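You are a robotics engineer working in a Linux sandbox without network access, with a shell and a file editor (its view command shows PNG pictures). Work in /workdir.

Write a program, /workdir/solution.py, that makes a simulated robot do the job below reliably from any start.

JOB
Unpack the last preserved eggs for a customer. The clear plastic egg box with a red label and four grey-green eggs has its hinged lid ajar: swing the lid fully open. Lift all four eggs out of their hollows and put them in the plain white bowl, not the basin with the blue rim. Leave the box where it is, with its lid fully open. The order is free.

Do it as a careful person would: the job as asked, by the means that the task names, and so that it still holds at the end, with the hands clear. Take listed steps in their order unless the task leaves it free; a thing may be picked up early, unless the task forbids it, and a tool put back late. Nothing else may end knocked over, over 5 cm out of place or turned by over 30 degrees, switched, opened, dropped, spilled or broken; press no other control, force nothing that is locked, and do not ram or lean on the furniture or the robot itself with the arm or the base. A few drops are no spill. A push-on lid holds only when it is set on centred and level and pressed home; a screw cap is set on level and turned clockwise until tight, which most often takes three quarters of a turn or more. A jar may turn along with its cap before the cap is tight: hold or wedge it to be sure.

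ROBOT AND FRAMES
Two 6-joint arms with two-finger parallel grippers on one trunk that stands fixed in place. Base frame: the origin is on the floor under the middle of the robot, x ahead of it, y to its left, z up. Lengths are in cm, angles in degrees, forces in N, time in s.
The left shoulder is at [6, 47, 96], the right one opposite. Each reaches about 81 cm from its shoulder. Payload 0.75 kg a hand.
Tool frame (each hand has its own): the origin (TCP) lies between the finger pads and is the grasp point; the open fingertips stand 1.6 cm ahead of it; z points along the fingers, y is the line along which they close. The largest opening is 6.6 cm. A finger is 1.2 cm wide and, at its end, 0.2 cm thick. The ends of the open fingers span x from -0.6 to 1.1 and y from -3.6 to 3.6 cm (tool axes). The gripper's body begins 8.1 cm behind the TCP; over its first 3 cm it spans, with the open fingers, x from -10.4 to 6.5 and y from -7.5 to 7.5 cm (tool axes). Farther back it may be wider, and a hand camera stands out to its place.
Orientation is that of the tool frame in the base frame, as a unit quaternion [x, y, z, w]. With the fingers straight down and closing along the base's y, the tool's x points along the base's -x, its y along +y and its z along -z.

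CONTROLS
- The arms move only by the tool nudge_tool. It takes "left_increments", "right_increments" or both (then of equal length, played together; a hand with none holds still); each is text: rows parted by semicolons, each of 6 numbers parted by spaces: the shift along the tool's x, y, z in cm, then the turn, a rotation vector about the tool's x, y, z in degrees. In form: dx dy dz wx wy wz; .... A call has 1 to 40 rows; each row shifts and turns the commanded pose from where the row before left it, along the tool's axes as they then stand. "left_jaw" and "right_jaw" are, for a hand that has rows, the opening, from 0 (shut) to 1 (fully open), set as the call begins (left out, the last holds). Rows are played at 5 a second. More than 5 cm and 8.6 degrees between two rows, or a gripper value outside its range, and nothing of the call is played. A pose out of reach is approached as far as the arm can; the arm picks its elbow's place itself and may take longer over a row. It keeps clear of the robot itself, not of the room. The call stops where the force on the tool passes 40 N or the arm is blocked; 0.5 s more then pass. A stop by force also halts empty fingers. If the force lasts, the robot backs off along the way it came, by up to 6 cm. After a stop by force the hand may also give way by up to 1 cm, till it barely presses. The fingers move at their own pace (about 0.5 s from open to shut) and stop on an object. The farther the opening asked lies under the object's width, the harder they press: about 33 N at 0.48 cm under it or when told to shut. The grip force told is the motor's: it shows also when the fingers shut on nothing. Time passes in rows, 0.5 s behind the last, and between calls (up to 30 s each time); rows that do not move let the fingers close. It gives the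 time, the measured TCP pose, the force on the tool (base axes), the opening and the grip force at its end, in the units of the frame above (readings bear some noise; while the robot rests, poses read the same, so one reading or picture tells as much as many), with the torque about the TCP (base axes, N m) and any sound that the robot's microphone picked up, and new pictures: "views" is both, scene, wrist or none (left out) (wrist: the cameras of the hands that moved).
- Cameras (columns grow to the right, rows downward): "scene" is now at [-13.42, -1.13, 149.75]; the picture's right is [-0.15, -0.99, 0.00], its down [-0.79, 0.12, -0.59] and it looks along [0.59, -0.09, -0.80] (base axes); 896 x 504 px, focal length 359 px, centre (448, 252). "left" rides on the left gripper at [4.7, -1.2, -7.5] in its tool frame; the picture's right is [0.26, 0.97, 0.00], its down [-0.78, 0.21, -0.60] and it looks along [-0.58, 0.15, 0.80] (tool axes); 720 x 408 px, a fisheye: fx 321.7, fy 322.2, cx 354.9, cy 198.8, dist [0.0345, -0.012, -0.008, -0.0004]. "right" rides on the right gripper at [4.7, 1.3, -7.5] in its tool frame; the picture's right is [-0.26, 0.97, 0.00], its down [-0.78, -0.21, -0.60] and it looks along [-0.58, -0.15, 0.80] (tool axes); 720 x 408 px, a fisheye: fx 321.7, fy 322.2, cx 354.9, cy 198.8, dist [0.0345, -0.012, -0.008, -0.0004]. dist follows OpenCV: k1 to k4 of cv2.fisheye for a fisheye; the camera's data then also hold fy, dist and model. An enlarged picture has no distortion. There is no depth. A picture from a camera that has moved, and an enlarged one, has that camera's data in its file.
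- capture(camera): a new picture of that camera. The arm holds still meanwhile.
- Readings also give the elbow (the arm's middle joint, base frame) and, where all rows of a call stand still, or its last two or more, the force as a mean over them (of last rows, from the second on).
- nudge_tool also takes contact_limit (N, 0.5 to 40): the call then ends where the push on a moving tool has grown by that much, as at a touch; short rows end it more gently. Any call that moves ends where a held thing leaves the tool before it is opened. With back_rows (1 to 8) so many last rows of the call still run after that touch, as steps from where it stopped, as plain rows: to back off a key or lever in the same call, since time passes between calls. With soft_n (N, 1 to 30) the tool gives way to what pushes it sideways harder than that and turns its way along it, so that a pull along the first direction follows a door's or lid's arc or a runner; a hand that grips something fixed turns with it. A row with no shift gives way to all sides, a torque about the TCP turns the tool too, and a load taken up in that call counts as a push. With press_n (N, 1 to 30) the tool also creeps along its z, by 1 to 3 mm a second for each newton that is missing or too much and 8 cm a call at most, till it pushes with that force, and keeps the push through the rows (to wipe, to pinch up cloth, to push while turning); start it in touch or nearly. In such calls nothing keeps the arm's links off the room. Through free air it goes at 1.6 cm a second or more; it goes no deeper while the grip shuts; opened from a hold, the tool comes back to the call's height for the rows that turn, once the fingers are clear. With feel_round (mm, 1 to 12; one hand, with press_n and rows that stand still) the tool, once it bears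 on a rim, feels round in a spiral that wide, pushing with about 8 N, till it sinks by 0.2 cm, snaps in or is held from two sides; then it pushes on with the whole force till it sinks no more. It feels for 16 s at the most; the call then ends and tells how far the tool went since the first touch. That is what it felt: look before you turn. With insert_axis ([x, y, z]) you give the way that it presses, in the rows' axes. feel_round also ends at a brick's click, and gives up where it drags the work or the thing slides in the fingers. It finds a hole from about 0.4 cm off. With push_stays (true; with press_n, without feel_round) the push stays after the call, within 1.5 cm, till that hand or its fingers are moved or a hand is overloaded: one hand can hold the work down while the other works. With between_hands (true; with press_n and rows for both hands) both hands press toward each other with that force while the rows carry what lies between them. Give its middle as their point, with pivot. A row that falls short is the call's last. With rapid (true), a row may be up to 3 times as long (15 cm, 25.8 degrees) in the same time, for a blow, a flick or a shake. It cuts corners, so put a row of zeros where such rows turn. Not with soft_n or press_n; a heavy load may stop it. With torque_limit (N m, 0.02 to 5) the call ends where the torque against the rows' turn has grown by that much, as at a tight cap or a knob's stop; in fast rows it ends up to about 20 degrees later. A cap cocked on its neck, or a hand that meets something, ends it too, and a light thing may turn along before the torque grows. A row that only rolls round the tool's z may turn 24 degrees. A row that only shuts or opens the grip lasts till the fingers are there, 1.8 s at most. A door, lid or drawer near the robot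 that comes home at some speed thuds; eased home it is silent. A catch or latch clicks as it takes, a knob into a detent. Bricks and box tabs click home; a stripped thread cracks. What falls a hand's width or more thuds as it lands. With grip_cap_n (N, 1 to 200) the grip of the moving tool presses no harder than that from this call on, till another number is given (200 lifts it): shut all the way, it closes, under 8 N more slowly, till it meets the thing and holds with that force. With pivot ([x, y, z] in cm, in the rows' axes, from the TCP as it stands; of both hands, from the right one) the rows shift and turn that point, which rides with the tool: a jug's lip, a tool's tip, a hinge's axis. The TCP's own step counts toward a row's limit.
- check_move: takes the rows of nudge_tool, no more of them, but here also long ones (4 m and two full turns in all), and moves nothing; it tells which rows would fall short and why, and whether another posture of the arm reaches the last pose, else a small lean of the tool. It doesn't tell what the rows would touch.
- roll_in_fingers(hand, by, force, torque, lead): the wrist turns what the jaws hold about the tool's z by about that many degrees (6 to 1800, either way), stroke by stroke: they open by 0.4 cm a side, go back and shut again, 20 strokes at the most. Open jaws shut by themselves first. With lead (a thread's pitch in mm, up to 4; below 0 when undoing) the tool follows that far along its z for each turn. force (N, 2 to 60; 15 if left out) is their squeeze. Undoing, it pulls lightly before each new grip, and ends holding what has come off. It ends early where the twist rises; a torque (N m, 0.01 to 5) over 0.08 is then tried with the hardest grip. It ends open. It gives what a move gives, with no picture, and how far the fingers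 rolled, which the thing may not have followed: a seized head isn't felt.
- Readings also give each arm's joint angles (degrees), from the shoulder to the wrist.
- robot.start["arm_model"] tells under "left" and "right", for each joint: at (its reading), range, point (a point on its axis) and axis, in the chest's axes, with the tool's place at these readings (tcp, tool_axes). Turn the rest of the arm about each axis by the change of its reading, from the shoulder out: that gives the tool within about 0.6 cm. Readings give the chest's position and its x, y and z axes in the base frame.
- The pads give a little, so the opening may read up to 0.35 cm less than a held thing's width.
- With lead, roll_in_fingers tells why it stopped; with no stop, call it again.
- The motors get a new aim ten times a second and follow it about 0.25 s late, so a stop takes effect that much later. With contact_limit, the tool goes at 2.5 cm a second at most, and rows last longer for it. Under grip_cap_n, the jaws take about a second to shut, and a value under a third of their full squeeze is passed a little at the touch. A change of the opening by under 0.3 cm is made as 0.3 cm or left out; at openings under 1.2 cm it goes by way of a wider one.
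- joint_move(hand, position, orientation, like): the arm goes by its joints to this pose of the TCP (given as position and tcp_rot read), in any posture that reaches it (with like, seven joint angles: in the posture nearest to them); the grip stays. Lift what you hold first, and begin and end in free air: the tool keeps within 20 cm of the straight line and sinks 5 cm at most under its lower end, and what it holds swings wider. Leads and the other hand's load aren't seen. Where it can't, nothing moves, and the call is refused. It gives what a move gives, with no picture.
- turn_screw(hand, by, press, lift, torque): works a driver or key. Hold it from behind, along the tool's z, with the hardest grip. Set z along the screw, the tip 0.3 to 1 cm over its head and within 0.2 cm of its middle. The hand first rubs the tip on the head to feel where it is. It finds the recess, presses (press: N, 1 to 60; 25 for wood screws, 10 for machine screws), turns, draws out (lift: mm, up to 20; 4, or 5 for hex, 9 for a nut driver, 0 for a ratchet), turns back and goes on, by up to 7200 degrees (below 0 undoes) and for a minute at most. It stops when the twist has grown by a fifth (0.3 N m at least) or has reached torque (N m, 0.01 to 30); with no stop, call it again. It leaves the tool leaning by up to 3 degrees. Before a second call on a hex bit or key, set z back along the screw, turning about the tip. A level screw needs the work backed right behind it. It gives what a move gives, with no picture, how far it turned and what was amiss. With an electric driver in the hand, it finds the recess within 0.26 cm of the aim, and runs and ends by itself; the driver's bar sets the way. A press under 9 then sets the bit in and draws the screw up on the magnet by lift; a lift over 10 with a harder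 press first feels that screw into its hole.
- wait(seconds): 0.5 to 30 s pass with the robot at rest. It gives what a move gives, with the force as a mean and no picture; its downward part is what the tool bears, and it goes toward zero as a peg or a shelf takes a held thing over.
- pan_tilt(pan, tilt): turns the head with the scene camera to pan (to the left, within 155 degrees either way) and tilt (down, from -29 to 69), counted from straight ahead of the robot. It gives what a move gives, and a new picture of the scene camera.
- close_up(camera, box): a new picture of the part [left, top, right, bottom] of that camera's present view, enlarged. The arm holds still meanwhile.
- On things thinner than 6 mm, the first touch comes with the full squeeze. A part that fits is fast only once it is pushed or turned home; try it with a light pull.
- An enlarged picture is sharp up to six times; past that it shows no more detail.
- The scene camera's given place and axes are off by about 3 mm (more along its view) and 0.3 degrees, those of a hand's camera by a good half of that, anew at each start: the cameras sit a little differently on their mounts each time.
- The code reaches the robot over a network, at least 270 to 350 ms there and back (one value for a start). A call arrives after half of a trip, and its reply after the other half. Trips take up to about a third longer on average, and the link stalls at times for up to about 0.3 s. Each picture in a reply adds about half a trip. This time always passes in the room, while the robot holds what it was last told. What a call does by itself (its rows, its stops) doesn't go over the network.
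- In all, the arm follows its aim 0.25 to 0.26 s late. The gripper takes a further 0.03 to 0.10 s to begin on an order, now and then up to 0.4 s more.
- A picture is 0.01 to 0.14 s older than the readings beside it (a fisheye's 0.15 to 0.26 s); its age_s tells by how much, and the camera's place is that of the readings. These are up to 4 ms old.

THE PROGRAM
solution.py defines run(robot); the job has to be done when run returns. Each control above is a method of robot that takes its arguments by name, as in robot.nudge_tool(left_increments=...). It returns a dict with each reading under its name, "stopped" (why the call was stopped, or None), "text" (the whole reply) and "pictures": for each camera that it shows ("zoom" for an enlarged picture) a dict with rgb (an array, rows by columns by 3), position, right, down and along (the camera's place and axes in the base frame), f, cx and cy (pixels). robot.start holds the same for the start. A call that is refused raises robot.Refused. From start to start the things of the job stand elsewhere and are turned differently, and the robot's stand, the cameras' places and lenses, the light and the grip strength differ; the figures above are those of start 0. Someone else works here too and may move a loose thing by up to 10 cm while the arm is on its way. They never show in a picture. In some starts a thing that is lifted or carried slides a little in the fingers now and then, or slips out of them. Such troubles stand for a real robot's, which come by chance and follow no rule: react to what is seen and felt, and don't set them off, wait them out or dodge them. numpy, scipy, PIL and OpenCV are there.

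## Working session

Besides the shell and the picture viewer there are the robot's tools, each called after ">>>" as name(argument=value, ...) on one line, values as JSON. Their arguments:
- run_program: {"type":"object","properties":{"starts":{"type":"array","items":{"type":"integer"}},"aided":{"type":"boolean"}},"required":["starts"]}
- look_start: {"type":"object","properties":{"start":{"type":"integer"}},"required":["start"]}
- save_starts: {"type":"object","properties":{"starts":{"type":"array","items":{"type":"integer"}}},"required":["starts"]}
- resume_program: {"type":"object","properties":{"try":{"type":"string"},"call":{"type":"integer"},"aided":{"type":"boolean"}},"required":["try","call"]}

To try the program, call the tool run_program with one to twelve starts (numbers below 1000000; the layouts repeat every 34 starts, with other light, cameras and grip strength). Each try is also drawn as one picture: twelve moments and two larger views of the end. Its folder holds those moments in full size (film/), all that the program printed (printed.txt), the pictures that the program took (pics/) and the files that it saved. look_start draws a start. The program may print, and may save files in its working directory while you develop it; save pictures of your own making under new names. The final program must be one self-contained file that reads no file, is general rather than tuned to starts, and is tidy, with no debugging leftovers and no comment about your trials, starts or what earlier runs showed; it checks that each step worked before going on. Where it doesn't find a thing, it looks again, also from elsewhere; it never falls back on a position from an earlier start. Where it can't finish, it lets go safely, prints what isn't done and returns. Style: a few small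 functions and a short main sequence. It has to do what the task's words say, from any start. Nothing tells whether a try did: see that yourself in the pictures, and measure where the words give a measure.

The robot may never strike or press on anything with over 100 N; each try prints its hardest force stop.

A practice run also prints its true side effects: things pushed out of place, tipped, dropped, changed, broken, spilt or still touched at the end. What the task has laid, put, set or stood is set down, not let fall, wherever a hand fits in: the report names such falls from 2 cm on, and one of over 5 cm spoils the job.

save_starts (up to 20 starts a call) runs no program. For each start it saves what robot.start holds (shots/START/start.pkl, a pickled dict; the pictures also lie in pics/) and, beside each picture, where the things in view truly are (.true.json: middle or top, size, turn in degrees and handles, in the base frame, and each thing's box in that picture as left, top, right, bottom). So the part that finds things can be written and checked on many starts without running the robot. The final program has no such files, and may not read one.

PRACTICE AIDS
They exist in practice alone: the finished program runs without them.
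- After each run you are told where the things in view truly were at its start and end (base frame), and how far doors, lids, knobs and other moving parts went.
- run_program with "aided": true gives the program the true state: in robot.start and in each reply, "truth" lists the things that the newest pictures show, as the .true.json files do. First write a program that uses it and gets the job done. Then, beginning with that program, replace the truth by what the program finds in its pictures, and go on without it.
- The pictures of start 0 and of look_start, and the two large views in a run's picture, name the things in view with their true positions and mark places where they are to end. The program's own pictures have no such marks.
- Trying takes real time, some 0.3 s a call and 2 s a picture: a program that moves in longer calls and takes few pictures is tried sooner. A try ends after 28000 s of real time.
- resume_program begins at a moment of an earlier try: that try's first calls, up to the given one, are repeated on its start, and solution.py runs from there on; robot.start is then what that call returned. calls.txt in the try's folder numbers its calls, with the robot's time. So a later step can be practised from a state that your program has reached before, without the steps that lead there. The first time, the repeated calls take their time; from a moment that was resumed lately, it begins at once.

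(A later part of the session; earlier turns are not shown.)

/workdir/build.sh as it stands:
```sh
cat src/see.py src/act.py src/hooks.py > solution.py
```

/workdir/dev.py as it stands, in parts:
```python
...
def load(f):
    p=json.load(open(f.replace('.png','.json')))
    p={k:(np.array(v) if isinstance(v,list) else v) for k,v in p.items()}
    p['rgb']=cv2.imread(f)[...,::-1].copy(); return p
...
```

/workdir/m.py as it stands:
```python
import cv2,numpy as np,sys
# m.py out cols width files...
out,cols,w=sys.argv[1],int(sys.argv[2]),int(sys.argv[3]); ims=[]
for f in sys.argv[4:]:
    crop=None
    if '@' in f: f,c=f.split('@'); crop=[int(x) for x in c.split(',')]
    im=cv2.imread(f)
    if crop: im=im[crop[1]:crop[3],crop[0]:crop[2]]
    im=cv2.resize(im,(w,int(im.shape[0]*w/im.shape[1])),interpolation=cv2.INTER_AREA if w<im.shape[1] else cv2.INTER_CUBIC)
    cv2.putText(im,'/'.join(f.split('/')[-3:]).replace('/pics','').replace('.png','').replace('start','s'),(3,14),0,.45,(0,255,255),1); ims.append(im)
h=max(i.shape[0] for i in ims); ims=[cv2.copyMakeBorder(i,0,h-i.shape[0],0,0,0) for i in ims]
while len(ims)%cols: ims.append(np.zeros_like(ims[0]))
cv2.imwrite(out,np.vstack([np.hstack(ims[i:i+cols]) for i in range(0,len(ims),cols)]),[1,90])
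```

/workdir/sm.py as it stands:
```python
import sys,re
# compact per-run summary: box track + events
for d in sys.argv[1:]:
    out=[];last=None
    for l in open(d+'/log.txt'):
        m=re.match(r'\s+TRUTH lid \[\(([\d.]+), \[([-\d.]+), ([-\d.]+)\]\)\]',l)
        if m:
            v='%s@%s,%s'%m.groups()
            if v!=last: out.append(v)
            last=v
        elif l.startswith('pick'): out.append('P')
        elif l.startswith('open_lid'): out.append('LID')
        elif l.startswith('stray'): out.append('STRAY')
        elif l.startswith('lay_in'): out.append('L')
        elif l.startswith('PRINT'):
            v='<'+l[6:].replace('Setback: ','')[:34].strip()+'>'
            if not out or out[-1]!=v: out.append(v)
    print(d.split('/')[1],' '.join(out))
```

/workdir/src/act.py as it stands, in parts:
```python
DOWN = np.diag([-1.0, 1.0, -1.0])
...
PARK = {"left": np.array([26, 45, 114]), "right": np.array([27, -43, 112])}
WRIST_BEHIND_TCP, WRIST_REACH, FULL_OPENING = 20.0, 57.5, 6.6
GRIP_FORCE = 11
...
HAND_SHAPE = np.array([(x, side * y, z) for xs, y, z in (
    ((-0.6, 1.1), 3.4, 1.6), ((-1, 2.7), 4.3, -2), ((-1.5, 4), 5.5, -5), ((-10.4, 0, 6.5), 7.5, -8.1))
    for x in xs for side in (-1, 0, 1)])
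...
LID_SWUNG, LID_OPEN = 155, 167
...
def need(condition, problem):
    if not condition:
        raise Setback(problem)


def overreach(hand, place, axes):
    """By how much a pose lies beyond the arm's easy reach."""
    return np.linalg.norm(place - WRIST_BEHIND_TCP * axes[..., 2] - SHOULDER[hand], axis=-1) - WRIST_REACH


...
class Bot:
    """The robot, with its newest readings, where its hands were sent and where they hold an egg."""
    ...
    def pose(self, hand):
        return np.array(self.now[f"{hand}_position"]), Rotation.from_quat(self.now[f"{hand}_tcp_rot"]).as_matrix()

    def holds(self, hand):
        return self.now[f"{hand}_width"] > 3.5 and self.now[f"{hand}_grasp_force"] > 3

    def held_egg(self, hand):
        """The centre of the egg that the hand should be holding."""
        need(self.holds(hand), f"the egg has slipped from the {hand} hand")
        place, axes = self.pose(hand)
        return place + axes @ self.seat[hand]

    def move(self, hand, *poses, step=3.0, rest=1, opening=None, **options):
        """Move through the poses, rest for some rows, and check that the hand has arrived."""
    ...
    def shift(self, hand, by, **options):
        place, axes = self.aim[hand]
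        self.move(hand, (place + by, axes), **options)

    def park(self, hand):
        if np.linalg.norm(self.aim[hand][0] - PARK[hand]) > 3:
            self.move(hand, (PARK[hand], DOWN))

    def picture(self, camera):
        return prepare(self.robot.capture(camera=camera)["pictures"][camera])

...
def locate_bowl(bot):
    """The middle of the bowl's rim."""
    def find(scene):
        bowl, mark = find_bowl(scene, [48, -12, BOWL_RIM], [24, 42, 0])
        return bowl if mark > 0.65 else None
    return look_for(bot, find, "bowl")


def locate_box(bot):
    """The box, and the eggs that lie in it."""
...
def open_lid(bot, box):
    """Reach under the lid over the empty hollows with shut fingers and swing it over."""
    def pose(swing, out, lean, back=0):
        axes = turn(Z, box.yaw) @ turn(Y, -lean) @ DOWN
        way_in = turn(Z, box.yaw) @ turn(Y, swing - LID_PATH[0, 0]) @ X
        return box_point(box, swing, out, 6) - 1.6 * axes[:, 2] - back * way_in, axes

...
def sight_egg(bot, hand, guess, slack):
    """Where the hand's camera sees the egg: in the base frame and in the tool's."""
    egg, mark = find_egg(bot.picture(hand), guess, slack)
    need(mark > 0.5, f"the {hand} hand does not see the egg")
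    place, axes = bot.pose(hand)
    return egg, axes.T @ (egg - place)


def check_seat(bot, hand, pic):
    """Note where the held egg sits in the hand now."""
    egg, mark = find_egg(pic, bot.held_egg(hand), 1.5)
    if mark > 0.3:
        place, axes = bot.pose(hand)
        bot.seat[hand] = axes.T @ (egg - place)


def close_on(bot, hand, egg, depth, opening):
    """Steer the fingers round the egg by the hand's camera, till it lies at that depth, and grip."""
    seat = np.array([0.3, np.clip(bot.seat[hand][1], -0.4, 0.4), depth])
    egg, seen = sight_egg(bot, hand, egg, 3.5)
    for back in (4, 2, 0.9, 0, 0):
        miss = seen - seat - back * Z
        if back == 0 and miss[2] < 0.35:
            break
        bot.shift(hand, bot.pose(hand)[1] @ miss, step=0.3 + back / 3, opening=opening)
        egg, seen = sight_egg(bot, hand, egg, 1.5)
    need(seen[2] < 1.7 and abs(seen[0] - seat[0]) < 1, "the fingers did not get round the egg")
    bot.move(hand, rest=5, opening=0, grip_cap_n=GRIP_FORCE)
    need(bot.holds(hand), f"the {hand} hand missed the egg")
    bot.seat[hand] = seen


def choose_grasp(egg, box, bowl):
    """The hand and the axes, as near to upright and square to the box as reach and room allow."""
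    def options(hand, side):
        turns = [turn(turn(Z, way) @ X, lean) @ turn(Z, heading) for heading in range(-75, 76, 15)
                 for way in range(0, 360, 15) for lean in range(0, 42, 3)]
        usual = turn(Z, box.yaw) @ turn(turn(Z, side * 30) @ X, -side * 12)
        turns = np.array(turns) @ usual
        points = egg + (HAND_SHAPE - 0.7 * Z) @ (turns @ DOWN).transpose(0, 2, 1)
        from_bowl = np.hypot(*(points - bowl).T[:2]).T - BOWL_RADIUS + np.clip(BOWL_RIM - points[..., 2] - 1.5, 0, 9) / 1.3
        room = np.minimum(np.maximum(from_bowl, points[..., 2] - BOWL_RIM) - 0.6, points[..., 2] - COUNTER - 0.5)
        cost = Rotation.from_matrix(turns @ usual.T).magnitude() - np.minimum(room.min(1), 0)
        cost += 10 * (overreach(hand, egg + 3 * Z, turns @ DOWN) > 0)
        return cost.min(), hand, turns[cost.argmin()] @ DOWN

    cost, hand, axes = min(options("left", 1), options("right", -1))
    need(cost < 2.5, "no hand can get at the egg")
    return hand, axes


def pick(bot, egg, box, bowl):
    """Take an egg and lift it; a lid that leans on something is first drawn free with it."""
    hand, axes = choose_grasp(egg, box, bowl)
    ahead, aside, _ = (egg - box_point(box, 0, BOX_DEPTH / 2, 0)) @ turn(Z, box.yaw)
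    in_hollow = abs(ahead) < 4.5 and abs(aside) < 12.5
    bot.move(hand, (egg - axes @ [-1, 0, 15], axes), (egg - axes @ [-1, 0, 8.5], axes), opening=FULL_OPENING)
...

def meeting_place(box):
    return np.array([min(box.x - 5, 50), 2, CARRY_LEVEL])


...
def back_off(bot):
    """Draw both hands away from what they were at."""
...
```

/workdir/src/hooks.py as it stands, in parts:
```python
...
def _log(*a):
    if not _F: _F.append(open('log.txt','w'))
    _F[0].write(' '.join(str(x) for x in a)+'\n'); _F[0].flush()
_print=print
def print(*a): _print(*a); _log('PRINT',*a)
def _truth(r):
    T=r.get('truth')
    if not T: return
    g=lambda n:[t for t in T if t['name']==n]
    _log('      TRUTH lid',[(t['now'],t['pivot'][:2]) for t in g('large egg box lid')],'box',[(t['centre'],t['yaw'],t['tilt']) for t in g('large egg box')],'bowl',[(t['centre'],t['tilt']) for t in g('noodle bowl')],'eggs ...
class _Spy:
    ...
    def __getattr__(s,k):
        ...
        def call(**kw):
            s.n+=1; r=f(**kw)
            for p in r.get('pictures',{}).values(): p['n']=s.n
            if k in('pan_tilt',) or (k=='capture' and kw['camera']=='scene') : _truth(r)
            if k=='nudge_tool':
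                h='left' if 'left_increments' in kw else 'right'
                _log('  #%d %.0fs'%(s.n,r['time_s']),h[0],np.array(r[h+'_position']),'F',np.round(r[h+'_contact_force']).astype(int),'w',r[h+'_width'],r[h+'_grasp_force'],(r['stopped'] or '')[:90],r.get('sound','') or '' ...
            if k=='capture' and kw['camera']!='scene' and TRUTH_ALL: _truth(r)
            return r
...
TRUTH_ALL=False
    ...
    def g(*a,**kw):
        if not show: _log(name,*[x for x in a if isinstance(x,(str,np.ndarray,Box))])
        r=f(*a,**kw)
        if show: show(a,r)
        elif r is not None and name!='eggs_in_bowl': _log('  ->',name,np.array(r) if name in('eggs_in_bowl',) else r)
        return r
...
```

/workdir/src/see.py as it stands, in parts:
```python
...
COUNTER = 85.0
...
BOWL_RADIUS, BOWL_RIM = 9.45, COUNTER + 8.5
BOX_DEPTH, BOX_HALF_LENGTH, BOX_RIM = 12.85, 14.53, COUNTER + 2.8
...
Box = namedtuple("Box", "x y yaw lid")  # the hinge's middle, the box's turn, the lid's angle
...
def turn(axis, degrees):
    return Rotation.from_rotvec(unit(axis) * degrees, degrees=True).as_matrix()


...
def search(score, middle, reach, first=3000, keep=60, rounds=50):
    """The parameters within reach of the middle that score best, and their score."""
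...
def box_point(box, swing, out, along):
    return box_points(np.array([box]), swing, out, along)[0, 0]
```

```bash
cd /workdir && cat > pk.py <<'EOF'
import sys,re
import numpy as np
A=lambda s:np.array([float(x) for x in s.split()])
for d in sys.argv[1:]:
    print('==',d); on=False; row=''
    for l in open(d+'/log.txt'):
        if l.startswith('pick'):
            on=True; row='P %s'%A(re.search(r'\[(.*?)\]',l).group(1))[:2].round(0)
        elif on:
            if 'grasp' in l: row+=' %s z%s x%s\n    '%(l.split()[1][0],A(re.findall(r'\[(.*?)\]',l)[0])[:2],A(re.findall(r'\[(.*?)\]',l)[1])[:2])
            elif 'in tool' in l: row+=' (%.1f %.1f %.1f)'%tuple(A(re.search(r'\[(.*?)\]',l).group(1)))
            elif l.startswith('  #'):
                F=A(re.findall(r'\[(.*?)\]',l)[1]); w=l.split(' w ')[1].split()
                row+=' %s F%d'%(l.split()[0] if row.endswith('    ') else '',F[2])+(' w%s'%w[0] if float(w[1])>3 else '')
            elif 'seat' in l: row+=' seat%s'%A(re.search(r'\[(.*?)\]',l).group(1)).round(1)
            elif not l.startswith(' '):
                print(row,l[:40].strip() if l.startswith('PRINT') else ''); on=False
EOF
python pk.py runs/014_start{8,9,10,12,13,15}
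```

```text
== runs/014_start8
P [47. 11.] l z[ 0.1  -0.18] x[-0.99 -0.01]
     #17 F7 (-0.4 0.5 9.4)  F6 (0.2 -0.1 4.7)  F6 (0.5 -0.2 2.7)  F8 (0.5 -0.1 1.9)  F18 (0.5 -0.1 1.8)  F32 w5.23 (0.5 -0.0 1.9) PRINT Setback: the fingers did not get r
P [47. 11.] l z[ 0.1  -0.18] x[-0.99 -0.01]
     #34 F7 (-0.4 0.7 9.4)  F7 (0.3 -0.0 4.9)  F7 (0.4 -0.2 2.7)  F6 (0.4 -0.1 1.5)  F5 (0.3 -0.2 0.6)  F3 w4.8  F-12 w4.58 seat[ 0.5 -0.   0.5] 
P [42. 17.] l z[ 0.11 -0.18] x[-0.99 -0.02]
     #79 F7 (-0.5 0.6 9.4)  F6 (0.3 0.1 4.4)  F6 (0.4 -0.2 3.0)  F6 (0.4 -0.1 1.7)  F6 (0.4 -0.2 0.6)  F5 w4.8  F9 w4.8  F-6 w4.46 seat[0.4 0.1 0.9] 
P [40. 12.] l z[ 0.1  -0.18] x[-0.99  0.  ]
     #125 F8 (-0.7 0.5 9.3)  F6 (0.3 0.1 4.7)  F3 (0.3 -0.1 2.8)  F2 (0.2 -0.0 1.3)  F3 (0.1 -0.1 0.8)  F3 w5.02  F-11 w4.8 seat[-0.3 -0.   1.2] 
P [47.  6.] l z[ 0.12 -0.17] x[-0.99 -0.12]
     #144 F6 (0.1 0.3 8.6)  F3 (0.3 0.0 4.3)  F5 (0.4 -0.0 2.8)  F6 (0.5 -0.1 1.7)  F6 (0.5 -0.1 0.6)  F8 w4.92  F-9 w4.73 seat[0.5 0.  0.8] 
P [41.  5.] l z[ 0.12 -0.17] x[-0.99 -0.08]
     #189 F6 (-0.1 0.2 8.2)  F6 (0.3 0.1 4.6)  F6 (0.5 0.1 2.9)  F6 (0.6 0.0 1.5)  F6 (1.2 -0.0 0.5)  F4 w4.61  F-4 w4.39 seat[ 1.  -0.1  0.3] 
== runs/014_start9
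P [41.  7.] l z[ 0.1  -0.18] x[-0.99 -0.01]
     #17 F8 (-0.8 0.2 9.4)  F3 (-0.1 0.1 4.4)  F5 (0.3 -0.0 2.8)  F5 (0.4 -0.0 1.7)  F18 (0.4 0.0 1.8)  F27 w5.21 (0.4 0.1 1.8) PRINT Setback: the fingers did not get r
P [41.  6.] l z[ 0.1  -0.18] x[-0.99 -0.01]
     #34 F8 (-0.7 0.2 9.4)  F7 (0.1 0.2 4.6)  F7 (0.1 -0.0 2.9)  F0 (-0.1 -0.1 1.1)  F-1 (0.5 -0.1 0.6)  F2 w4.68  F-9 w4.42 seat[0.4 0.1 0.6] 
P [36. 12.] l z[ 0.1  -0.18] x[-0.99  0.  ]
     #79 F7 (-0.9 0.2 9.5)  F3 (0.1 0.2 4.3)  F4 (0.4 0.3 3.1)  F8 (0.5 0.2 1.7)  F25 (0.4 0.3 1.8)  F37 (0.4 0.3 1.8) PRINT Setback: the fingers did not get r
P [36. 13.] l z[ 0.11 -0.18] x[-0.99 -0.02]
     #96 F7 (-0.6 0.4 9.5)  F4 (-0.1 0.2 4.2)  F6 (0.4 0.3 2.8)  F9 (0.3 0.1 2.0)  F6 (0.1 -0.1 0.8)  F4 w4.7  F8 w4.7  F-11 w4.42 seat[0.  0.1 1. ] 
P [35.  8.] l z[ 0.1  -0.18] x[-0.99  0.03]
     #142 F8 (-0.3 0.3 9.2)  F7 (-0.3 0.4 4.8)  F6 (0.3 0.1 2.8)  F8 (0.3 0.0 1.7)  F4 (0.3 -0.2 0.3)  F3 w4.94  F-11 w4.48 seat[-0.4  0.1  1. ] 
P [35.  1.] l z[ 0.1  -0.18] x[-0.99  0.01]
     #187 F7 (-0.8 0.5 9.6)  F6 (0.1 0.3 4.4)  F7 (0.1 0.4 3.2)  F10 (0.4 -0.0 1.8)  F15 (0.3 -0.0 1.5)  F18 (0.3 0.0 1.5)  F18 w4.51  F-9 w4.49 seat[0.1 0.1 1.3] 
== runs/014_start10
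P [51. 17.] l z[ 0.1  -0.18] x[-0.99 -0.01]
     #17 F6 (-1.3 0.1 9.6)  F0 (-0.1 -0.2 4.0)  F0 (0.3 -0.1 3.0)  F2 (0.6 -0.1 1.6)  F15 (0.8 0.1 1.6)  F22 (0.8 0.2 1.6)  F19 w4.55  F-10 w4.52 seat[0.7 0.1 1.5] 
P [48. 23.] l z[ 0.04 -0.2 ] x[-0.94  0.33]
     #75 F7 (0.8 -3.2 6.5)  F7 (0.6 0.3 4.4)  F6 (0.4 -0.1 2.8)  F8 (0.3 0.1 1.7)  F12 (0.7 0.2 1.2)  F18 (0.8 0.2 0.9)  F12 w4.59  F-9 w4.59 seat[0.8 0.2 0.7] 
== runs/014_start12
P [47.  6.] l z[ 0.1  -0.18] x[-0.99 -0.01]
     #17 F6 (0.0 0.9 9.0)  F6 (0.0 -0.0 4.7)  F1 (-0.0 -0.3 2.4)  F1 (0.2 0.1 1.7)  F12 (0.3 0.1 1.6)  F19 (0.6 0.3 1.4)  F23 w4.58  F-10 w4.54 seat[0.6 0.1 1.4] 
P [42. 14.] l z[ 0.1  -0.18] x[-0.99  0.01]
     #64 F6 (0.1 0.6 8.8)  F6 (0.0 0.1 4.6)  F7 (0.3 0.1 2.7)  F6 (0.4 0.1 1.6)  F6 (0.3 0.1 0.7)  F3 w4.82  F-10 w4.68 seat[0.2 0.2 0.9] 
P [40.  9.] l z[ 0.1  -0.18] x[-0.99  0.01]
     #109 F7 (-0.2 0.9 9.4)  F7 (0.1 0.2 4.5)  F6 (0.2 0.1 2.7)  F3 (0.1 0.1 1.2)  F2 (0.1 0.1 0.6)  F0 w4.8  F-11 w4.68 seat[-0.6  0.2  0.8] 
P [40.  1.] l z[ 0.1  -0.18] x[-0.99 -0.01]
     #154 F7 (-0.4 1.0 9.4)  F6 (0.1 0.1 4.6)  F3 (-0.1 0.1 2.7)  F6 (-0.1 0.0 1.9)  F10 (-0.0 0.2 1.3)  F13 (0.1 0.2 1.2)  F12 w4.61  F-8 w4.63 seat[0.1 0.2 1. ] 
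== runs/014_start13
P [47.  6.] l z[ 0.11 -0.18] x[-0.99 -0.03]
     #17 F7 (0.3 0.2 8.9)  F7 (0.2 0.2 4.7)  F6 (0.1 0.1 2.8)  F9 (0.0 0.1 1.7)  F10 (0.3 0.2 1.5)  F21 (0.5 0.2 1.6)  F25 w4.54  F-8 w4.5 seat[0.4 0.2 1.6] 
P [42. 13.] l z[ 0.1  -0.18] x[-0.99  0.04]
     #64 F7 (0.3 0.2 9.2)  F5 (0.1 0.4 4.6)  F6 (0.2 0.4 2.7)  F8 (0.2 0.3 1.7)  F17 (0.2 0.3 1.8)  F26 (0.1 0.3 1.9) PRINT Setback: the fingers did not get r
P [42. 13.] l z[ 0.1  -0.18] x[-0.99  0.03]
     #81 F6 (0.2 0.1 9.1)  F6 (0.2 0.4 4.5)  F7 (0.1 0.4 2.9)  F7 (0.2 0.3 1.8)  F18 (0.2 0.3 1.8)  F24 (0.2 0.3 1.8) PRINT Setback: the fingers did not get r
P [41. 14.] l z[ 0.1  -0.18] x[-0.99  0.03]
     #98 F5 (0.2 0.1 8.9)  F6 (0.3 0.4 4.8)  F7 (0.1 0.3 2.9)  F9 (0.1 0.3 1.8)  F17 (0.1 0.2 1.7)  F25 (0.1 0.2 1.8) PRINT Setback: the fingers did not get r
P [42. 14.] l z[ 0.1  -0.18] x[-0.99  0.03]
     #115 F6 (0.2 0.1 9.0)  F5 (0.2 0.4 4.7)  F8 (0.2 0.4 2.8)  F5 (0.4 0.4 1.6)  F9 (0.3 0.3 0.8)  F10 w4.39  F4 w4.17  F-9 w4.15 seat[0.2 0.2 0. ] 
P [40.  9.] l z[ 0.09 -0.19] x[-0.99  0.04]
     #161 F6 (0.3 0.2 9.1)  F5 (0.1 0.4 4.5)  F6 (0.1 0.4 3.0)  F6 (0.3 0.2 1.5)  F8 (0.3 0.2 0.8)  F6 w4.41  F-9 w4.38 seat[0.3 0.1 0.4] 
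P [40.  4.] l z[ 0.09 -0.19] x[-0.99  0.05]
     #206 F7 (0.1 0.3 9.2)  F7 (0.0 0.3 4.5)  F6 (0.2 0.2 2.9)  F7 (0.4 0.1 1.9)  F15 (0.3 0.1 1.7)  F19 (0.3 0.0 1.6)  F18 w4.69  F-9 w4.67 seat[0.3 0.2 1.7] 
== runs/014_start15
P [47. 12.] l z[ 0.11 -0.18] x[-0.99 -0.02]
     #17 F7 (0.5 0.0 9.0)  F6 (0.3 0.1 4.4)  F6 (0.3 -0.0 2.9)  F5 (0.3 -0.1 1.6)  F12 (0.2 -0.1 1.5)  F18 (0.2 -0.1 1.5)  F13 w4.51  F-10 w4.51 seat[ 0.3 -0.   0.8] 
P [42. 17.] l z[ 0.1  -0.18] x[-0.99 -0.01]
     #64 F7 (0.6 0.0 8.9)  F6 (0.2 -0.0 4.7)  F7 (0.2 0.0 2.7)  F6 (0.2 -0.0 1.6)  F18 (0.2 -0.0 1.6)  F32 w5.24 (0.2 0.0 1.6)  F4 PRINT Setback: stopped in row 1 (left ha
P [42. 17.] l z[ 0.1  -0.18] x[-0.99 -0.01]
     #82 F7 (0.6 -0.1 9.1)  F6 (0.2 0.1 4.6)  F7 (0.2 0.0 2.7)  F5 (0.2 -0.1 1.6)  F17 (0.2 -0.0 1.6)  F29 w5.24 (0.3 0.1 1.5)  F15 w4.46  F-8 w4.32 seat[0.3 0.  0.2] 
P [41. 12.] l z[ 0.1  -0.18] x[-0.99 -0.01]
     #129 F6 (0.3 0.2 8.9)  F7 (0.3 0.0 4.6)  F6 (0.2 -0.0 2.9)  F6 (0.2 -0.1 1.5)  F12 (0.2 -0.1 1.5)  F20 (0.2 -0.1 1.5)  F9 w4.51  F-10 w4.51 seat[0.2 0.  0.8] 
P [42.  6.] l z[ 0.1  -0.18] x[-0.99 -0.01]
     #176 F6 (0.5 0.3 9.2)  F6 (0.1 -0.1 4.6)  F6 (0.0 0.1 2.9)  F6 (0.1 -0.2 1.7)  F16 w5.22 (0.1 0.1 1.9)  F0 PRINT Setback: stopped in row 4 (left ha
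P [41.  7.] l z[ 0.1  -0.18] x[-0.99  0.  ]
     #192 F6 (0.3 0.2 9.7)  F6 (0.2 -0.1 4.5)  F4 (0.1 0.0 2.9)  F6 (0.1 -0.1 1.7)  F16 (0.0 0.0 1.9)  F3 PRINT Setback: stopped in row 6 (left ha
P [42.  6.] l z[ 0.1  -0.18] x[-0.99 -0.01]
     #208 F6 (0.4 0.2 9.3)  F6 (0.3 0.1 4.6)  F6 (0.2 0.2 3.0)  F6 (0.1 0.2 1.6)  F9 (0.1 0.2 1.4)  F16 (0.2 0.3 1.3)  F11 w4.51  F-9 w4.53 seat[0.3 0.  0.8] 
```

```bash
cd /workdir && ls runs/014_start15/pics/*.png | sed -n 8,40p | xargs -n1 basename | tr '\n' ' '; ls runs/014_start14/pics/*zoom.png | tail -1; python m.py /tmp/a.jpg 2 720 $(ls runs/014_start14/pics/*zoom.png | tail -1) $(ls runs/014_start10/pics/*zoom.png | sed -n 3p) $(ls runs/014_start15/pics/*left.png | sed -n 3p) $(ls runs/014_start15/pics/*left.png | sed -n 8p)
```

```text
010_left.png 012_scene.png 018_scene.png 019_scene.png 020_zoom.png 023_left.png 025_left.png 027_left.png 030_left.png 032_left.png 034_left.png 039_left.png 043_right.png 046_right.png 048_right.png 050_right.png 053_right.png 058_right.png 062_right.png 065_right.png 075_right.png 078_scene.png 079_scene.png 080_zoom.png 083_left.png 085_left.png 087_left.png 089_left.png 092_left.png 094_left.png 099_scene.png 100_scene.png 101_zoom.png runs/014_start14/pics/232_zoom.png
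```

View /tmp/a.jpg

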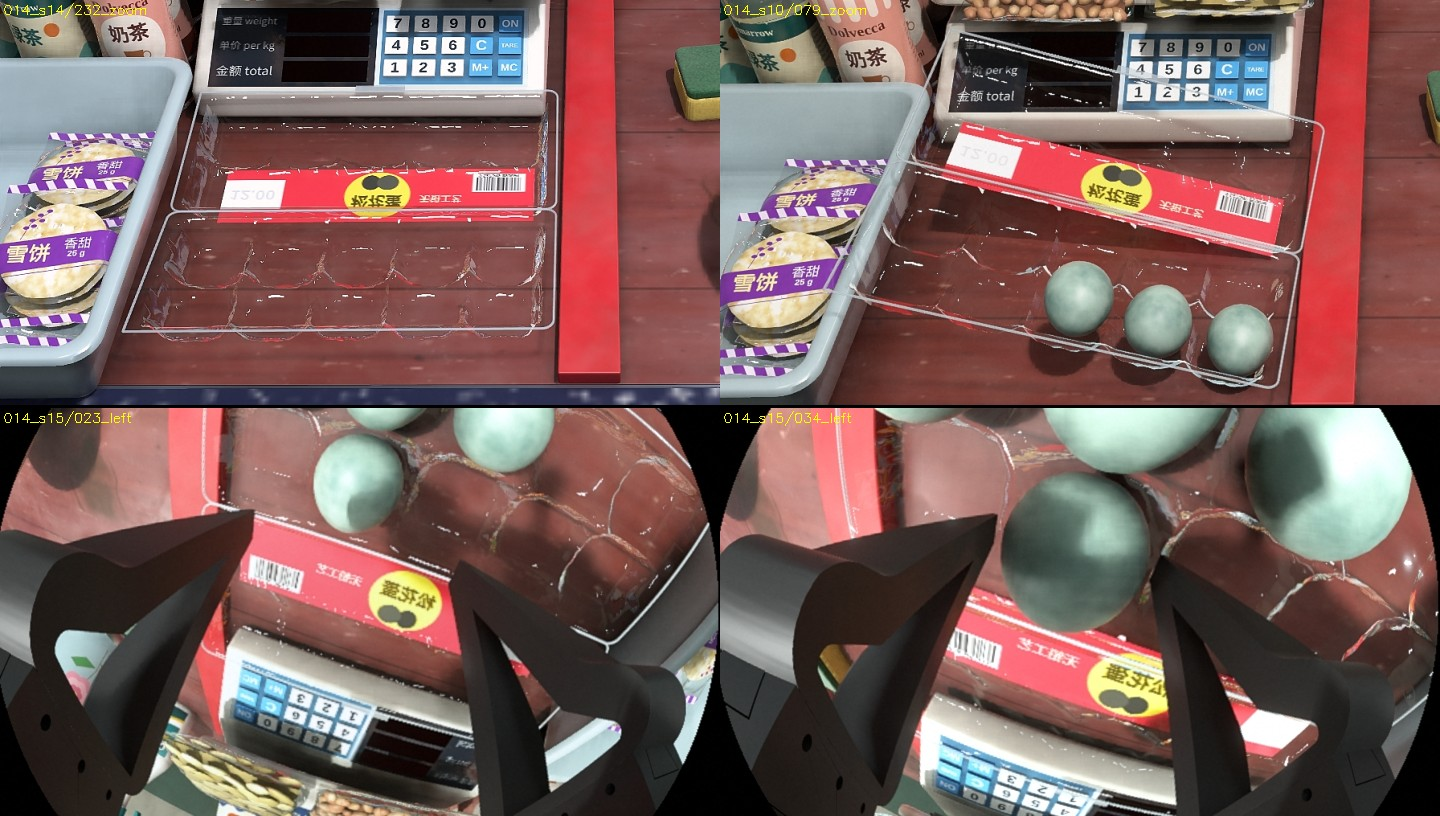

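```bash
cd /workdir && python m.py /tmp/a.jpg 4 400 $(ls runs/014_start12/pics/*zoom.png | sed -n 1,4p) $(ls runs/014_start13/pics/*zoom.png | sed -n 1,8p); python - <<'EOF'
import json,glob
f=sorted(glob.glob('/workdir/shots/12/pics/*scene*.true.json')+glob.glob('/workdir/shots/12/*scene*.true.json'))
T=json.load(open(f[0])); T=T if isinstance(T,list) else list(T.values())[0]
for t in T:
    if any(k in t['name'] for k in('egg box','tray','preserved','cracker')): print({k:v for k,v in t.items() if k not in('box',)})
EOF
```

```text
Traceback (most recent call last):
  File "<stdin>", line 4, in <module>
TypeError: 'float' object is not iterable
```

View /tmp/a.jpg

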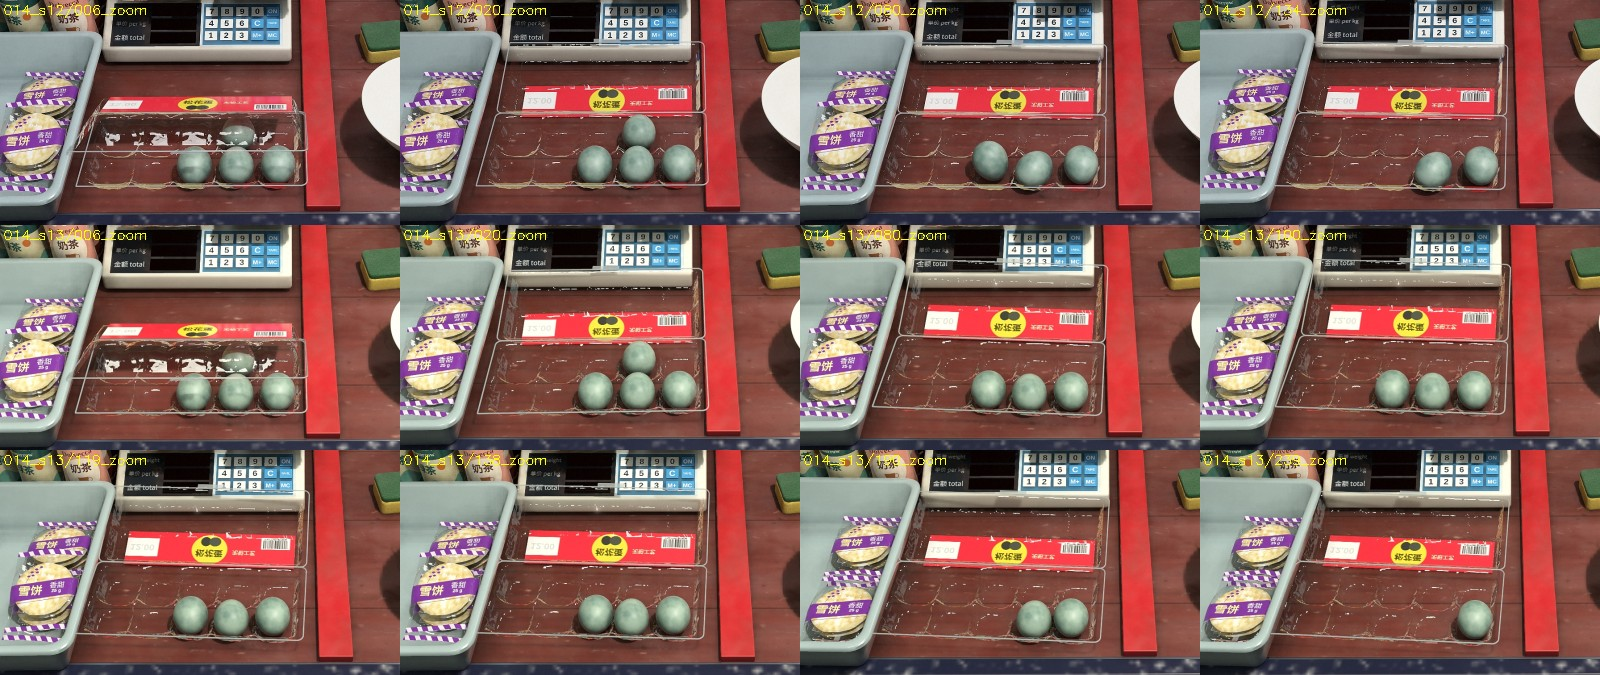

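```bash
cd /workdir && python - <<'EOF'
s=open('src/act.py').read()
old=s[s.index("def close_on"):s.index("def meeting_place")]
new='''def close_on(bot, hand, egg, depth, opening):
    """Steer the fingers round the egg by the hand's camera, till it lies at that depth, and grip."""
    seat = np.array([0.3, np.clip(bot.seat[hand][1], -0.3, 0.3), depth])
    egg, seen = sight_egg(bot, hand, egg, 3.5)
    for back in (4, 2.2, 1.1, 0.4, 0, 0):
        miss = seen - seat - back * Z
        if back < 1 and (seen[2] < depth + 0.3 or bot.resistance(hand) > 14):
            break
        bot.shift(hand, bot.pose(hand)[1] @ miss, step=0.3 + back / 3, opening=opening)
        egg, seen = sight_egg(bot, hand, egg, 1.5)
    need(seen[2] < 1.7 and abs(seen[0] - seat[0]) < 1, "the fingers did not get round the egg")
    bot.move(hand, rest=5, opening=0, grip_cap_n=GRIP_FORCE)
    need(bot.holds(hand), f"the {hand} hand missed the egg")
    bot.seat[hand] = seen


def choose_grasp(egg, box, bowl):
    """The hand and its axes: closing level and along the box, and as upright as reach and room allow."""
    angles = np.mgrid[-90:91:15, -36:37:3, -30:31:3].reshape(3, -1).T
    axes = Rotation.from_euler("ZYX", angles + [box.yaw, 0, 0], degrees=True).as_matrix() @ DOWN
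    points = egg + (HAND_SHAPE - Z) @ axes.transpose(0, 2, 1)
    height = points[..., 2]
    from_wall = np.hypot(*(points - bowl).T[:2]).T - BOWL_RADIUS + np.clip(BOWL_RIM - height - 1.5, 0, 9) / 1.3
    room = np.minimum(np.maximum(from_wall, height - BOWL_RIM) - 0.6, height - COUNTER - 0.5).min(1)
    costs = np.hypot(angles[:, 1], 2.5 * angles[:, 2]) + 2 * abs(angles[:, 0]) - 200 * np.minimum(room, 0)
    costs = {hand: costs + 1000 * (overreach(hand, egg + 3 * Z, axes) > 0) for hand in PARK}
    hand = min(PARK, key=lambda hand: costs[hand].min() - 5 * (hand == "right"))
    need(costs[hand].min() < 500, "no hand can get at the egg")
    return hand, axes[costs[hand].argmin()]


NARROW, DEPTH = 4.7, 1.0
def pick(bot, egg, box, bowl):
    """Take an egg and lift it; a lid that leans on something is first drawn free with it."""
    hand, axes = choose_grasp(egg, box, bowl)
    ahead, aside, _ = (egg - box_point(box, 0, BOX_DEPTH / 2, 0)) @ turn(Z, box.yaw)
    in_hollow = abs(ahead) < 4.5 and abs(aside) < 12.5
    bot.move(hand, (egg - axes @ [-1, 0, 15], axes), (egg - axes @ [-1, 0, 8.5], axes), opening=FULL_OPENING)
    close_on(bot, hand, egg, DEPTH, NARROW if in_hollow else FULL_OPENING)
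    if in_hollow and box.lid < LID_OPEN:
        bot.shift(hand, turn(Z, box.yaw) @ X * -np.clip(0.25 * (LID_OPEN - box.lid), 0.6, 2), step=0.3)
    bot.shift(hand, 7 * Z, step=1)
    check_seat(bot, hand, bot.picture(hand))


'''
s=s.replace(old,new)
s=s.replace('''    def held_egg(self, hand):''','''    def resistance(self, hand):
        """The force that pushes back along the fingers."""
        return -self.pose(hand)[1][:, 2] @ self.now[f"{hand}_contact_force"]

    def held_egg(self, hand):''')
open('src/act.py','w').write(s)
h=open('src/hooks.py').read()
h=h.replace("(t['now'],t['pivot'][:2])","(t['now'],t['pivot'])").replace("if k=='capture' and kw['camera']!='scene' and TRUTH_ALL: _truth(r)","if k=='capture' and kw['camera']!='scene' and (TRUTH_ALL or r['pictures'] and s.lift): _truth(r)").replace("s.n=0","s.n=0; s.lift=False").replace("h='left' if 'left_increments' in kw else 'right'","h='left' if 'left_increments' in kw else 'right'; s.lift=r[h+'_grasp_force']>3 and r[h+'_position'][2]<96")
open('src/hooks.py','w').write(h)
m=open('sm.py').read().replace(r"([-\d.]+), ([-\d.]+)\]",r"([-\d.]+), ([-\d.]+), ([-\d.]+)\]").replace("v='%s@%s,%s'%m.groups()","g=m.groups(); v=('' if g[0]=='170.0' else g[0]+'@')+'%s,%s'%g[1:3]+('^%.1f'%(float(g[3])-87.8) if abs(float(g[3])-87.8)>.15 else '')")
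open('sm.py','w').write(m)
EOF
cat > src/exp.py <<'EOF'

def _run(robot):
    global NARROW, DEPTH
    bot=Bot(robot)
    for h in PARK: bot.park(h)
    bowl,(box,eggs)=locate_bowl(bot),locate_box(bot); open_lid(bot,box)
    for NARROW,DEPTH in ((4.7,1.0),(4.55,1.0),(4.85,1.0)):
        _log('PRINT',NARROW,DEPTH)
        for k in range(4):
            for h in PARK: bot.park(h)
            box,eggs=locate_box(bot)
            if len(eggs)<4: return
            eggs.sort(key=lambda e:-e[0]*3-e[1]*.0); eggs=[eggs[0]]+sorted(eggs[1:],key=lambda e:-e[1])
            try:
                pick(bot,eggs[k],box,bowl)
                h='left' if bot.holds('left') else 'right'
                _log('back')
                bot.shift(h,-6.6*Z,step=1); bot.move(h,rest=3,opening=bot.now[h+'_width']+.45); bot.shift(h,10*Z,step=1)
            except Setback as p:
                _log('PRINT',p); back_off(bot)
EOF
cat src/see.py src/act.py src/hooks.py src/exp.py > solution.py; python - <<'EOF'
import solution as S, numpy as np
for bx in (38.5,43.5,48.5):
  for by in (11.9,21.9):
    box=S.Box(bx+6.4,by,0,170); row=''
    for dx,dy in ((2.9,-5.4),(-2.9,0),(-2.8,-5.4),(-2.8,-10.8)):
        h,a=S.choose_grasp(np.array([bx+dx,by+dy,87.5]),box,np.array([45,-20,93.5]))
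        row+=' %s%s'%(h[0],(S.Rotation.from_matrix(a@S.DOWN).as_euler('ZYX',degrees=True)).round().astype(int))
    S._print(bx,by,row)
EOF
```

```text
38.5 11.9  l[0 0 0] l[0 0 0] l[0 0 0] l[0 0 0]
38.5 21.9  l[0 0 0] l[0 0 0] l[0 0 0] l[0 0 0]
43.5 11.9  l[ 0 -9  0] l[0 0 0] l[0 0 0] l[ 0 -6 -3]
43.5 21.9  l[0 0 0] l[0 0 0] l[0 0 0] l[0 0 0]
48.5 11.9  l[  0 -18  -3] l[0 0 0] l[ 0 -6  0] l[  0 -15  -6]
48.5 21.9  l[0 0 0] l[0 0 0] l[0 0 0] l[0 0 0]
```

>>> run_program(starts=[13,15,10], aided=true)

```text
start 13: the program ran to its end; ended at 486 s after 262 calls; force stops 0; side effects: large preserved egg was let fall 3 cm into its place; picture: runs/015_start13/film.png
truly, at the start (base frame, cm): large egg box lid middle [44.8, 11.9, 92.2], turned to 23.6 degrees (shut 0.0, open 170.0); large preserved egg middle [40.6, 11.9, 87.5], turned -91.0 degrees; noodle bowl middle [46.0, -22.9, 89.2], turned -27.0 degrees; large preserved egg middle [40.7, 6.5, 87.5], turned 90.0 degrees; large preserved egg middle [40.7, 1.1, 87.5], turned -90.0 degrees; large preserved egg middle [46.4, 6.5, 87.5], turned 90.0 degrees; large egg box middle [43.5, 11.9, 86.4], turned -90.0 degrees; sweet rice cracker pack middle [43.6, 33.1, 89.2], turned -88.0 degrees; sweet rice cracker pack middle [43.4, 33.3, 86.7], turned -92.0 degrees; white tray middle [46.6, 38.5, 88.7], turned -89.0 degrees; sweet rice cracker pack middle [52.4, 33.6, 88.4], turned -86.0 degrees; sweet rice cracker pack middle [53.4, 33.6, 86.2], turned -89.0 degrees; bottle cap middle [66.5, 32.4, 105.3], turned -78.0 degrees; one key middle [64.6, 11.4, 89.6], slid to -0.0 (shut 0.0, open 0.2); two key middle [64.6, 9.1, 89.6], slid to -0.0 (shut 0.0, open 0.2); three key middle [64.6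, 6.7, 89.6], slid to -0.0 (shut 0.0, open 0.2)
truly, at the end (base frame, cm): large egg box lid middle [54.6, 12.8, 86.9], turned to 170.0 degrees (shut 0.0, open 170.0); large preserved egg middle [38.6, 12.2, 87.5], turned -100.0 degrees; noodle bowl middle [46.0, -22.9, 89.2], turned -27.0 degrees; large preserved egg middle [38.8, 6.7, 87.5], turned 48.0 degrees; large preserved egg middle [38.7, 1.2, 87.5], turned -106.0 degrees; large preserved egg middle [44.5, 6.8, 87.5], turned 86.0 degrees; large egg box middle [41.5, 12.2, 86.4], turned -87.0 degrees; reset key middle [64.6, 2.0, 89.6], slid to -0.0 (shut 0.0, open 0.2); add key middle [64.6, 4.3, 89.6], slid to -0.0 (shut 0.0, open 0.2); three key middle [64.6, 6.7, 89.6], slid to -0.0 (shut 0.0, open 0.2); two key middle [64.6, 9.0, 89.6], slid to -0.0 (shut 0.0, open 0.2); one key middle [64.6, 11.4, 89.6], slid to -0.0 (shut 0.0, open 0.2); tare key middle [66.6, 2.0, 90.4], slid to -0.0 (shut 0.0, open 0.2); clear key middle [66.6, 4.3, 90.4], slid to -0.0 (shut 0.0, open 0.2); six key middle [66.6, 6.7, 90.4], slid to -0.0 (shut 0.0, open 0.2); five key middle [66.6, 9.0, 90.4], slid to -0.0 (shut 0.0, open 0.2)
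truly, parts that move: large egg box lid turns from 0 (shut) to 170 (open) degrees: 23.6 at the start, 23.6 to 170 on the way, 170 at the end; one key slides from 0 (shut) to 2 (open) mm: -0 at the start, -0 to -0 on the way, -0 at the end; two key slides from 0 (shut) to 2 (open) mm: -0 at the start, -0 to -0 on the way, -0 at the end; three key slides from 0 (shut) to 2 (open) mm: -0 at the start, -0 to -0 on the way, -0 at the end; cash drawer slides from 0 (shut) to 330 (open) mm: 0 at the start, 0 to 0 on the way, 0 at the end; four key slides from 0 (shut) to 2 (open) mm: -0 at the start, -0 to -0 on the way, -0 at the end; five key slides from 0 (shut) to 2 (open) mm: -0 at the start, -0 to -0 on the way, -0 at the end; seven key slides from 0 (shut) to 2 (open) mm: -0 at the start, -0 to -0 on the way, -0 at the end

start 15: the program ran to its end; ended at 477 s after 256 calls; force stops 0; side effects: none; picture: runs/015_start15/film.png
truly, at the start (base frame, cm): large egg box lid middle [44.8, 16.9, 92.2], turned to 23.6 degrees (shut 0.0, open 170.0); large preserved egg middle [40.6, 16.9, 87.5], turned -91.0 degrees; noodle bowl middle [42.9, -21.6, 89.2], turned 83.0 degrees; large preserved egg middle [40.7, 11.4, 87.5], turned 90.0 degrees; large preserved egg middle [40.7, 6.1, 87.5], turned -90.0 degrees; large preserved egg middle [46.4, 11.4, 87.5], turned 90.0 degrees; sweet rice cracker pack middle [43.6, 38.1, 89.2], turned -88.0 degrees; large egg box middle [43.5, 16.9, 86.4], turned -90.0 degrees; sweet rice cracker pack middle [43.4, 38.3, 86.7], turned -92.0 degrees; white tray middle [46.6, 43.5, 88.7], turned -89.0 degrees; sweet rice cracker pack middle [52.4, 38.6, 88.4], turned -86.0 degrees; sweet rice cracker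 pack middle [53.4, 38.6, 86.2], turned -89.0 degrees; bottle cap middle [66.5, 37.4, 105.3], turned -78.0 degrees; bottle cap middle [66.3, 44.1, 105.3], turned -112.0 degrees; milk tea bottle middle [66.5, 37.4, 95.4], turned -78.0 degrees; one key middle [64.7, 16.4, 89.6], slid to -0.0 (shut 0.0, open 0.2)
truly, at the end (base frame, cm): large egg box lid middle [56.2, 16.8, 86.9], turned to 170.0 degrees (shut 0.0, open 170.0); large preserved egg middle [40.4, 17.0, 87.5], turned -92.0 degrees; noodle bowl middle [42.9, -21.6, 89.2], turned 83.0 degrees; large preserved egg middle [40.4, 11.6, 87.5], turned 87.0 degrees; large preserved egg middle [40.4, 6.3, 87.5], turned -90.0 degrees; large preserved egg middle [45.9, 11.5, 87.5], turned 88.0 degrees; large egg box middle [43.1, 16.8, 86.4], turned -90.0 degrees; reset key middle [64.7, 7.0, 89.6], slid to -0.0 (shut 0.0, open 0.2); add key middle [64.7, 9.3, 89.6], slid to -0.0 (shut 0.0, open 0.2); three key middle [64.7, 11.7, 89.6], slid to -0.0 (shut 0.0, open 0.2); two key middle [64.7, 14.0, 89.6], slid to -0.0 (shut 0.0, open 0.2); tare key middle [66.6, 7.0, 90.4], slid to -0.0 (shut 0.0, open 0.2); clear key middle [66.6, 9.3, 90.4], slid to -0.0 (shut 0.0, open 0.2); one key middle [64.7, 16.4, 89.6], slid to -0.0 (shut 0.0, open 0.2); six key middle [66.6, 11.7, 90.4], slid to -0.0 (shut 0.0, open 0.2); five key middle [66.6, 14.0, 90.4], slid to -0.0 (shut 0.0, open 0.2)
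truly, parts that move: large egg box lid turns from 0 (shut) to 170 (open) degrees: 23.6 at the start, 23.6 to 170 on the way, 170 at the end; one key slides from 0 (shut) to 2 (open) mm: -0 at the start, -0 to -0 on the way, -0 at the end; cash drawer slides from 0 (shut) to 330 (open) mm: 0 at the start, 0 to 0 on the way, 0 at the end; two key slides from 0 (shut) to 2 (open) mm: -0 at the start, -0 to -0 on the way, -0 at the end; three key slides from 0 (shut) to 2 (open) mm: -0 at the start, -0 to -0 on the way, -0 at the end; four key slides from 0 (shut) to 2 (open) mm: -0 at the start, -0 to -0 on the way, -0 at the end; five key slides from 0 (shut) to 2 (open) mm: -0 at the start, -0 to -0 on the way, -0 at the end; seven key slides from 0 (shut) to 2 (open) mm: -0 at the start, -0 to -0 on the way, -0 at the end

start 10: the program ran to its end; ended at 436 s after 245 calls; force stops 0; side effects: none; picture: runs/015_start10/film.png
truly, at the start (base frame, cm): large egg box lid middle [49.8, 21.9, 92.2], turned to 23.6 degrees (shut 0.0, open 170.0); large preserved egg middle [45.6, 21.9, 87.5], turned -91.0 degrees; noodle bowl middle [49.8, -19.3, 89.2], turned -83.0 degrees; large preserved egg middle [45.7, 16.5, 87.5], turned 90.0 degrees; large preserved egg middle [45.7, 11.1, 87.5], turned -90.0 degrees; large preserved egg middle [51.4, 16.5, 87.5], turned 90.0 degrees; large egg box middle [48.5, 21.9, 86.4], turned -90.0 degrees; sweet rice cracker pack middle [48.6, 43.1, 89.2], turned -88.0 degrees; sweet rice cracker pack middle [48.4, 43.3, 86.7], turned -92.0 degrees; white tray middle [51.6, 48.5, 88.7], turned -89.0 degrees; sweet rice cracker pack middle [57.4, 43.6, 88.4], turned -86.0 degrees
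truly, at the end (base frame, cm): large egg box lid middle [59.4, 21.6, 86.9], turned to 170.0 degrees (shut 0.0, open 170.0); large preserved egg middle [43.1, 23.0, 87.5], turned -77.0 degrees; noodle bowl middle [49.8, -19.3, 89.2], turned -83.0 degrees; large preserved egg middle [43.4, 17.4, 87.5], turned 84.0 degrees; large preserved egg middle [42.9, 11.0, 87.5], turned -96.0 degrees; large preserved egg middle [48.7, 17.3, 87.5], turned 87.0 degrees; large egg box middle [46.4, 22.4, 86.4], turned -93.0 degrees; reset key middle [69.6, 12.0, 89.6], slid to -0.0 (shut 0.0, open 0.2); add key middle [69.6, 14.4, 89.6], slid to -0.0 (shut 0.0, open 0.2); three key middle [69.6, 16.7, 89.6], slid to -0.0 (shut 0.0, open 0.2); two key middle [69.6, 19.1, 89.6], slid to -0.0 (shut 0.0, open 0.2); tare key middle [71.6, 12.0, 90.4], slid to -0.0 (shut 0.0, open 0.2); clear key middle [71.6, 14.4, 90.4], slid to -0.0 (shut 0.0, open 0.2); one key middle [69.6, 21.4, 89.6], slid to -0.0 (shut 0.0, open 0.2); six key middle [71.6, 16.7, 90.4], slid to -0.0 (shut 0.0, open 0.2); five key middle [71.6, 19.1, 90.4], slid to -0.0 (shut 0.0, open 0.2)
truly, parts that move: large egg box lid turns from 0 (shut) to 170 (open) degrees: 23.6 at the start, 23.6 to 170 on the way, 170 at the end; cash drawer slides from 0 (shut) to 330 (open) mm: 0 at the start, 0 to 0 on the way, 0 at the end; one key slides from 0 (shut) to 2 (open) mm: -0 at the start, -0 to -0 on the way, -0 at the end; two key slides from 0 (shut) to 2 (open) mm: -0 at the start, -0 to -0 on the way, -0 at the end; three key slides from 0 (shut) to 2 (open) mm: -0 at the start, -0 to -0 on the way, -0 at the end; four key slides from 0 (shut) to 2 (open) mm: -0 at the start, -0 to -0 on the way, -0 at the end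; five key slides from 0 (shut) to 2 (open) mm: -0 at the start, -0 to -0 on the way, -0 at the end; seven key slides from 0 (shut) to 2 (open) mm: -0 at the start, -0 to -0 on the way, -0 at the end
```

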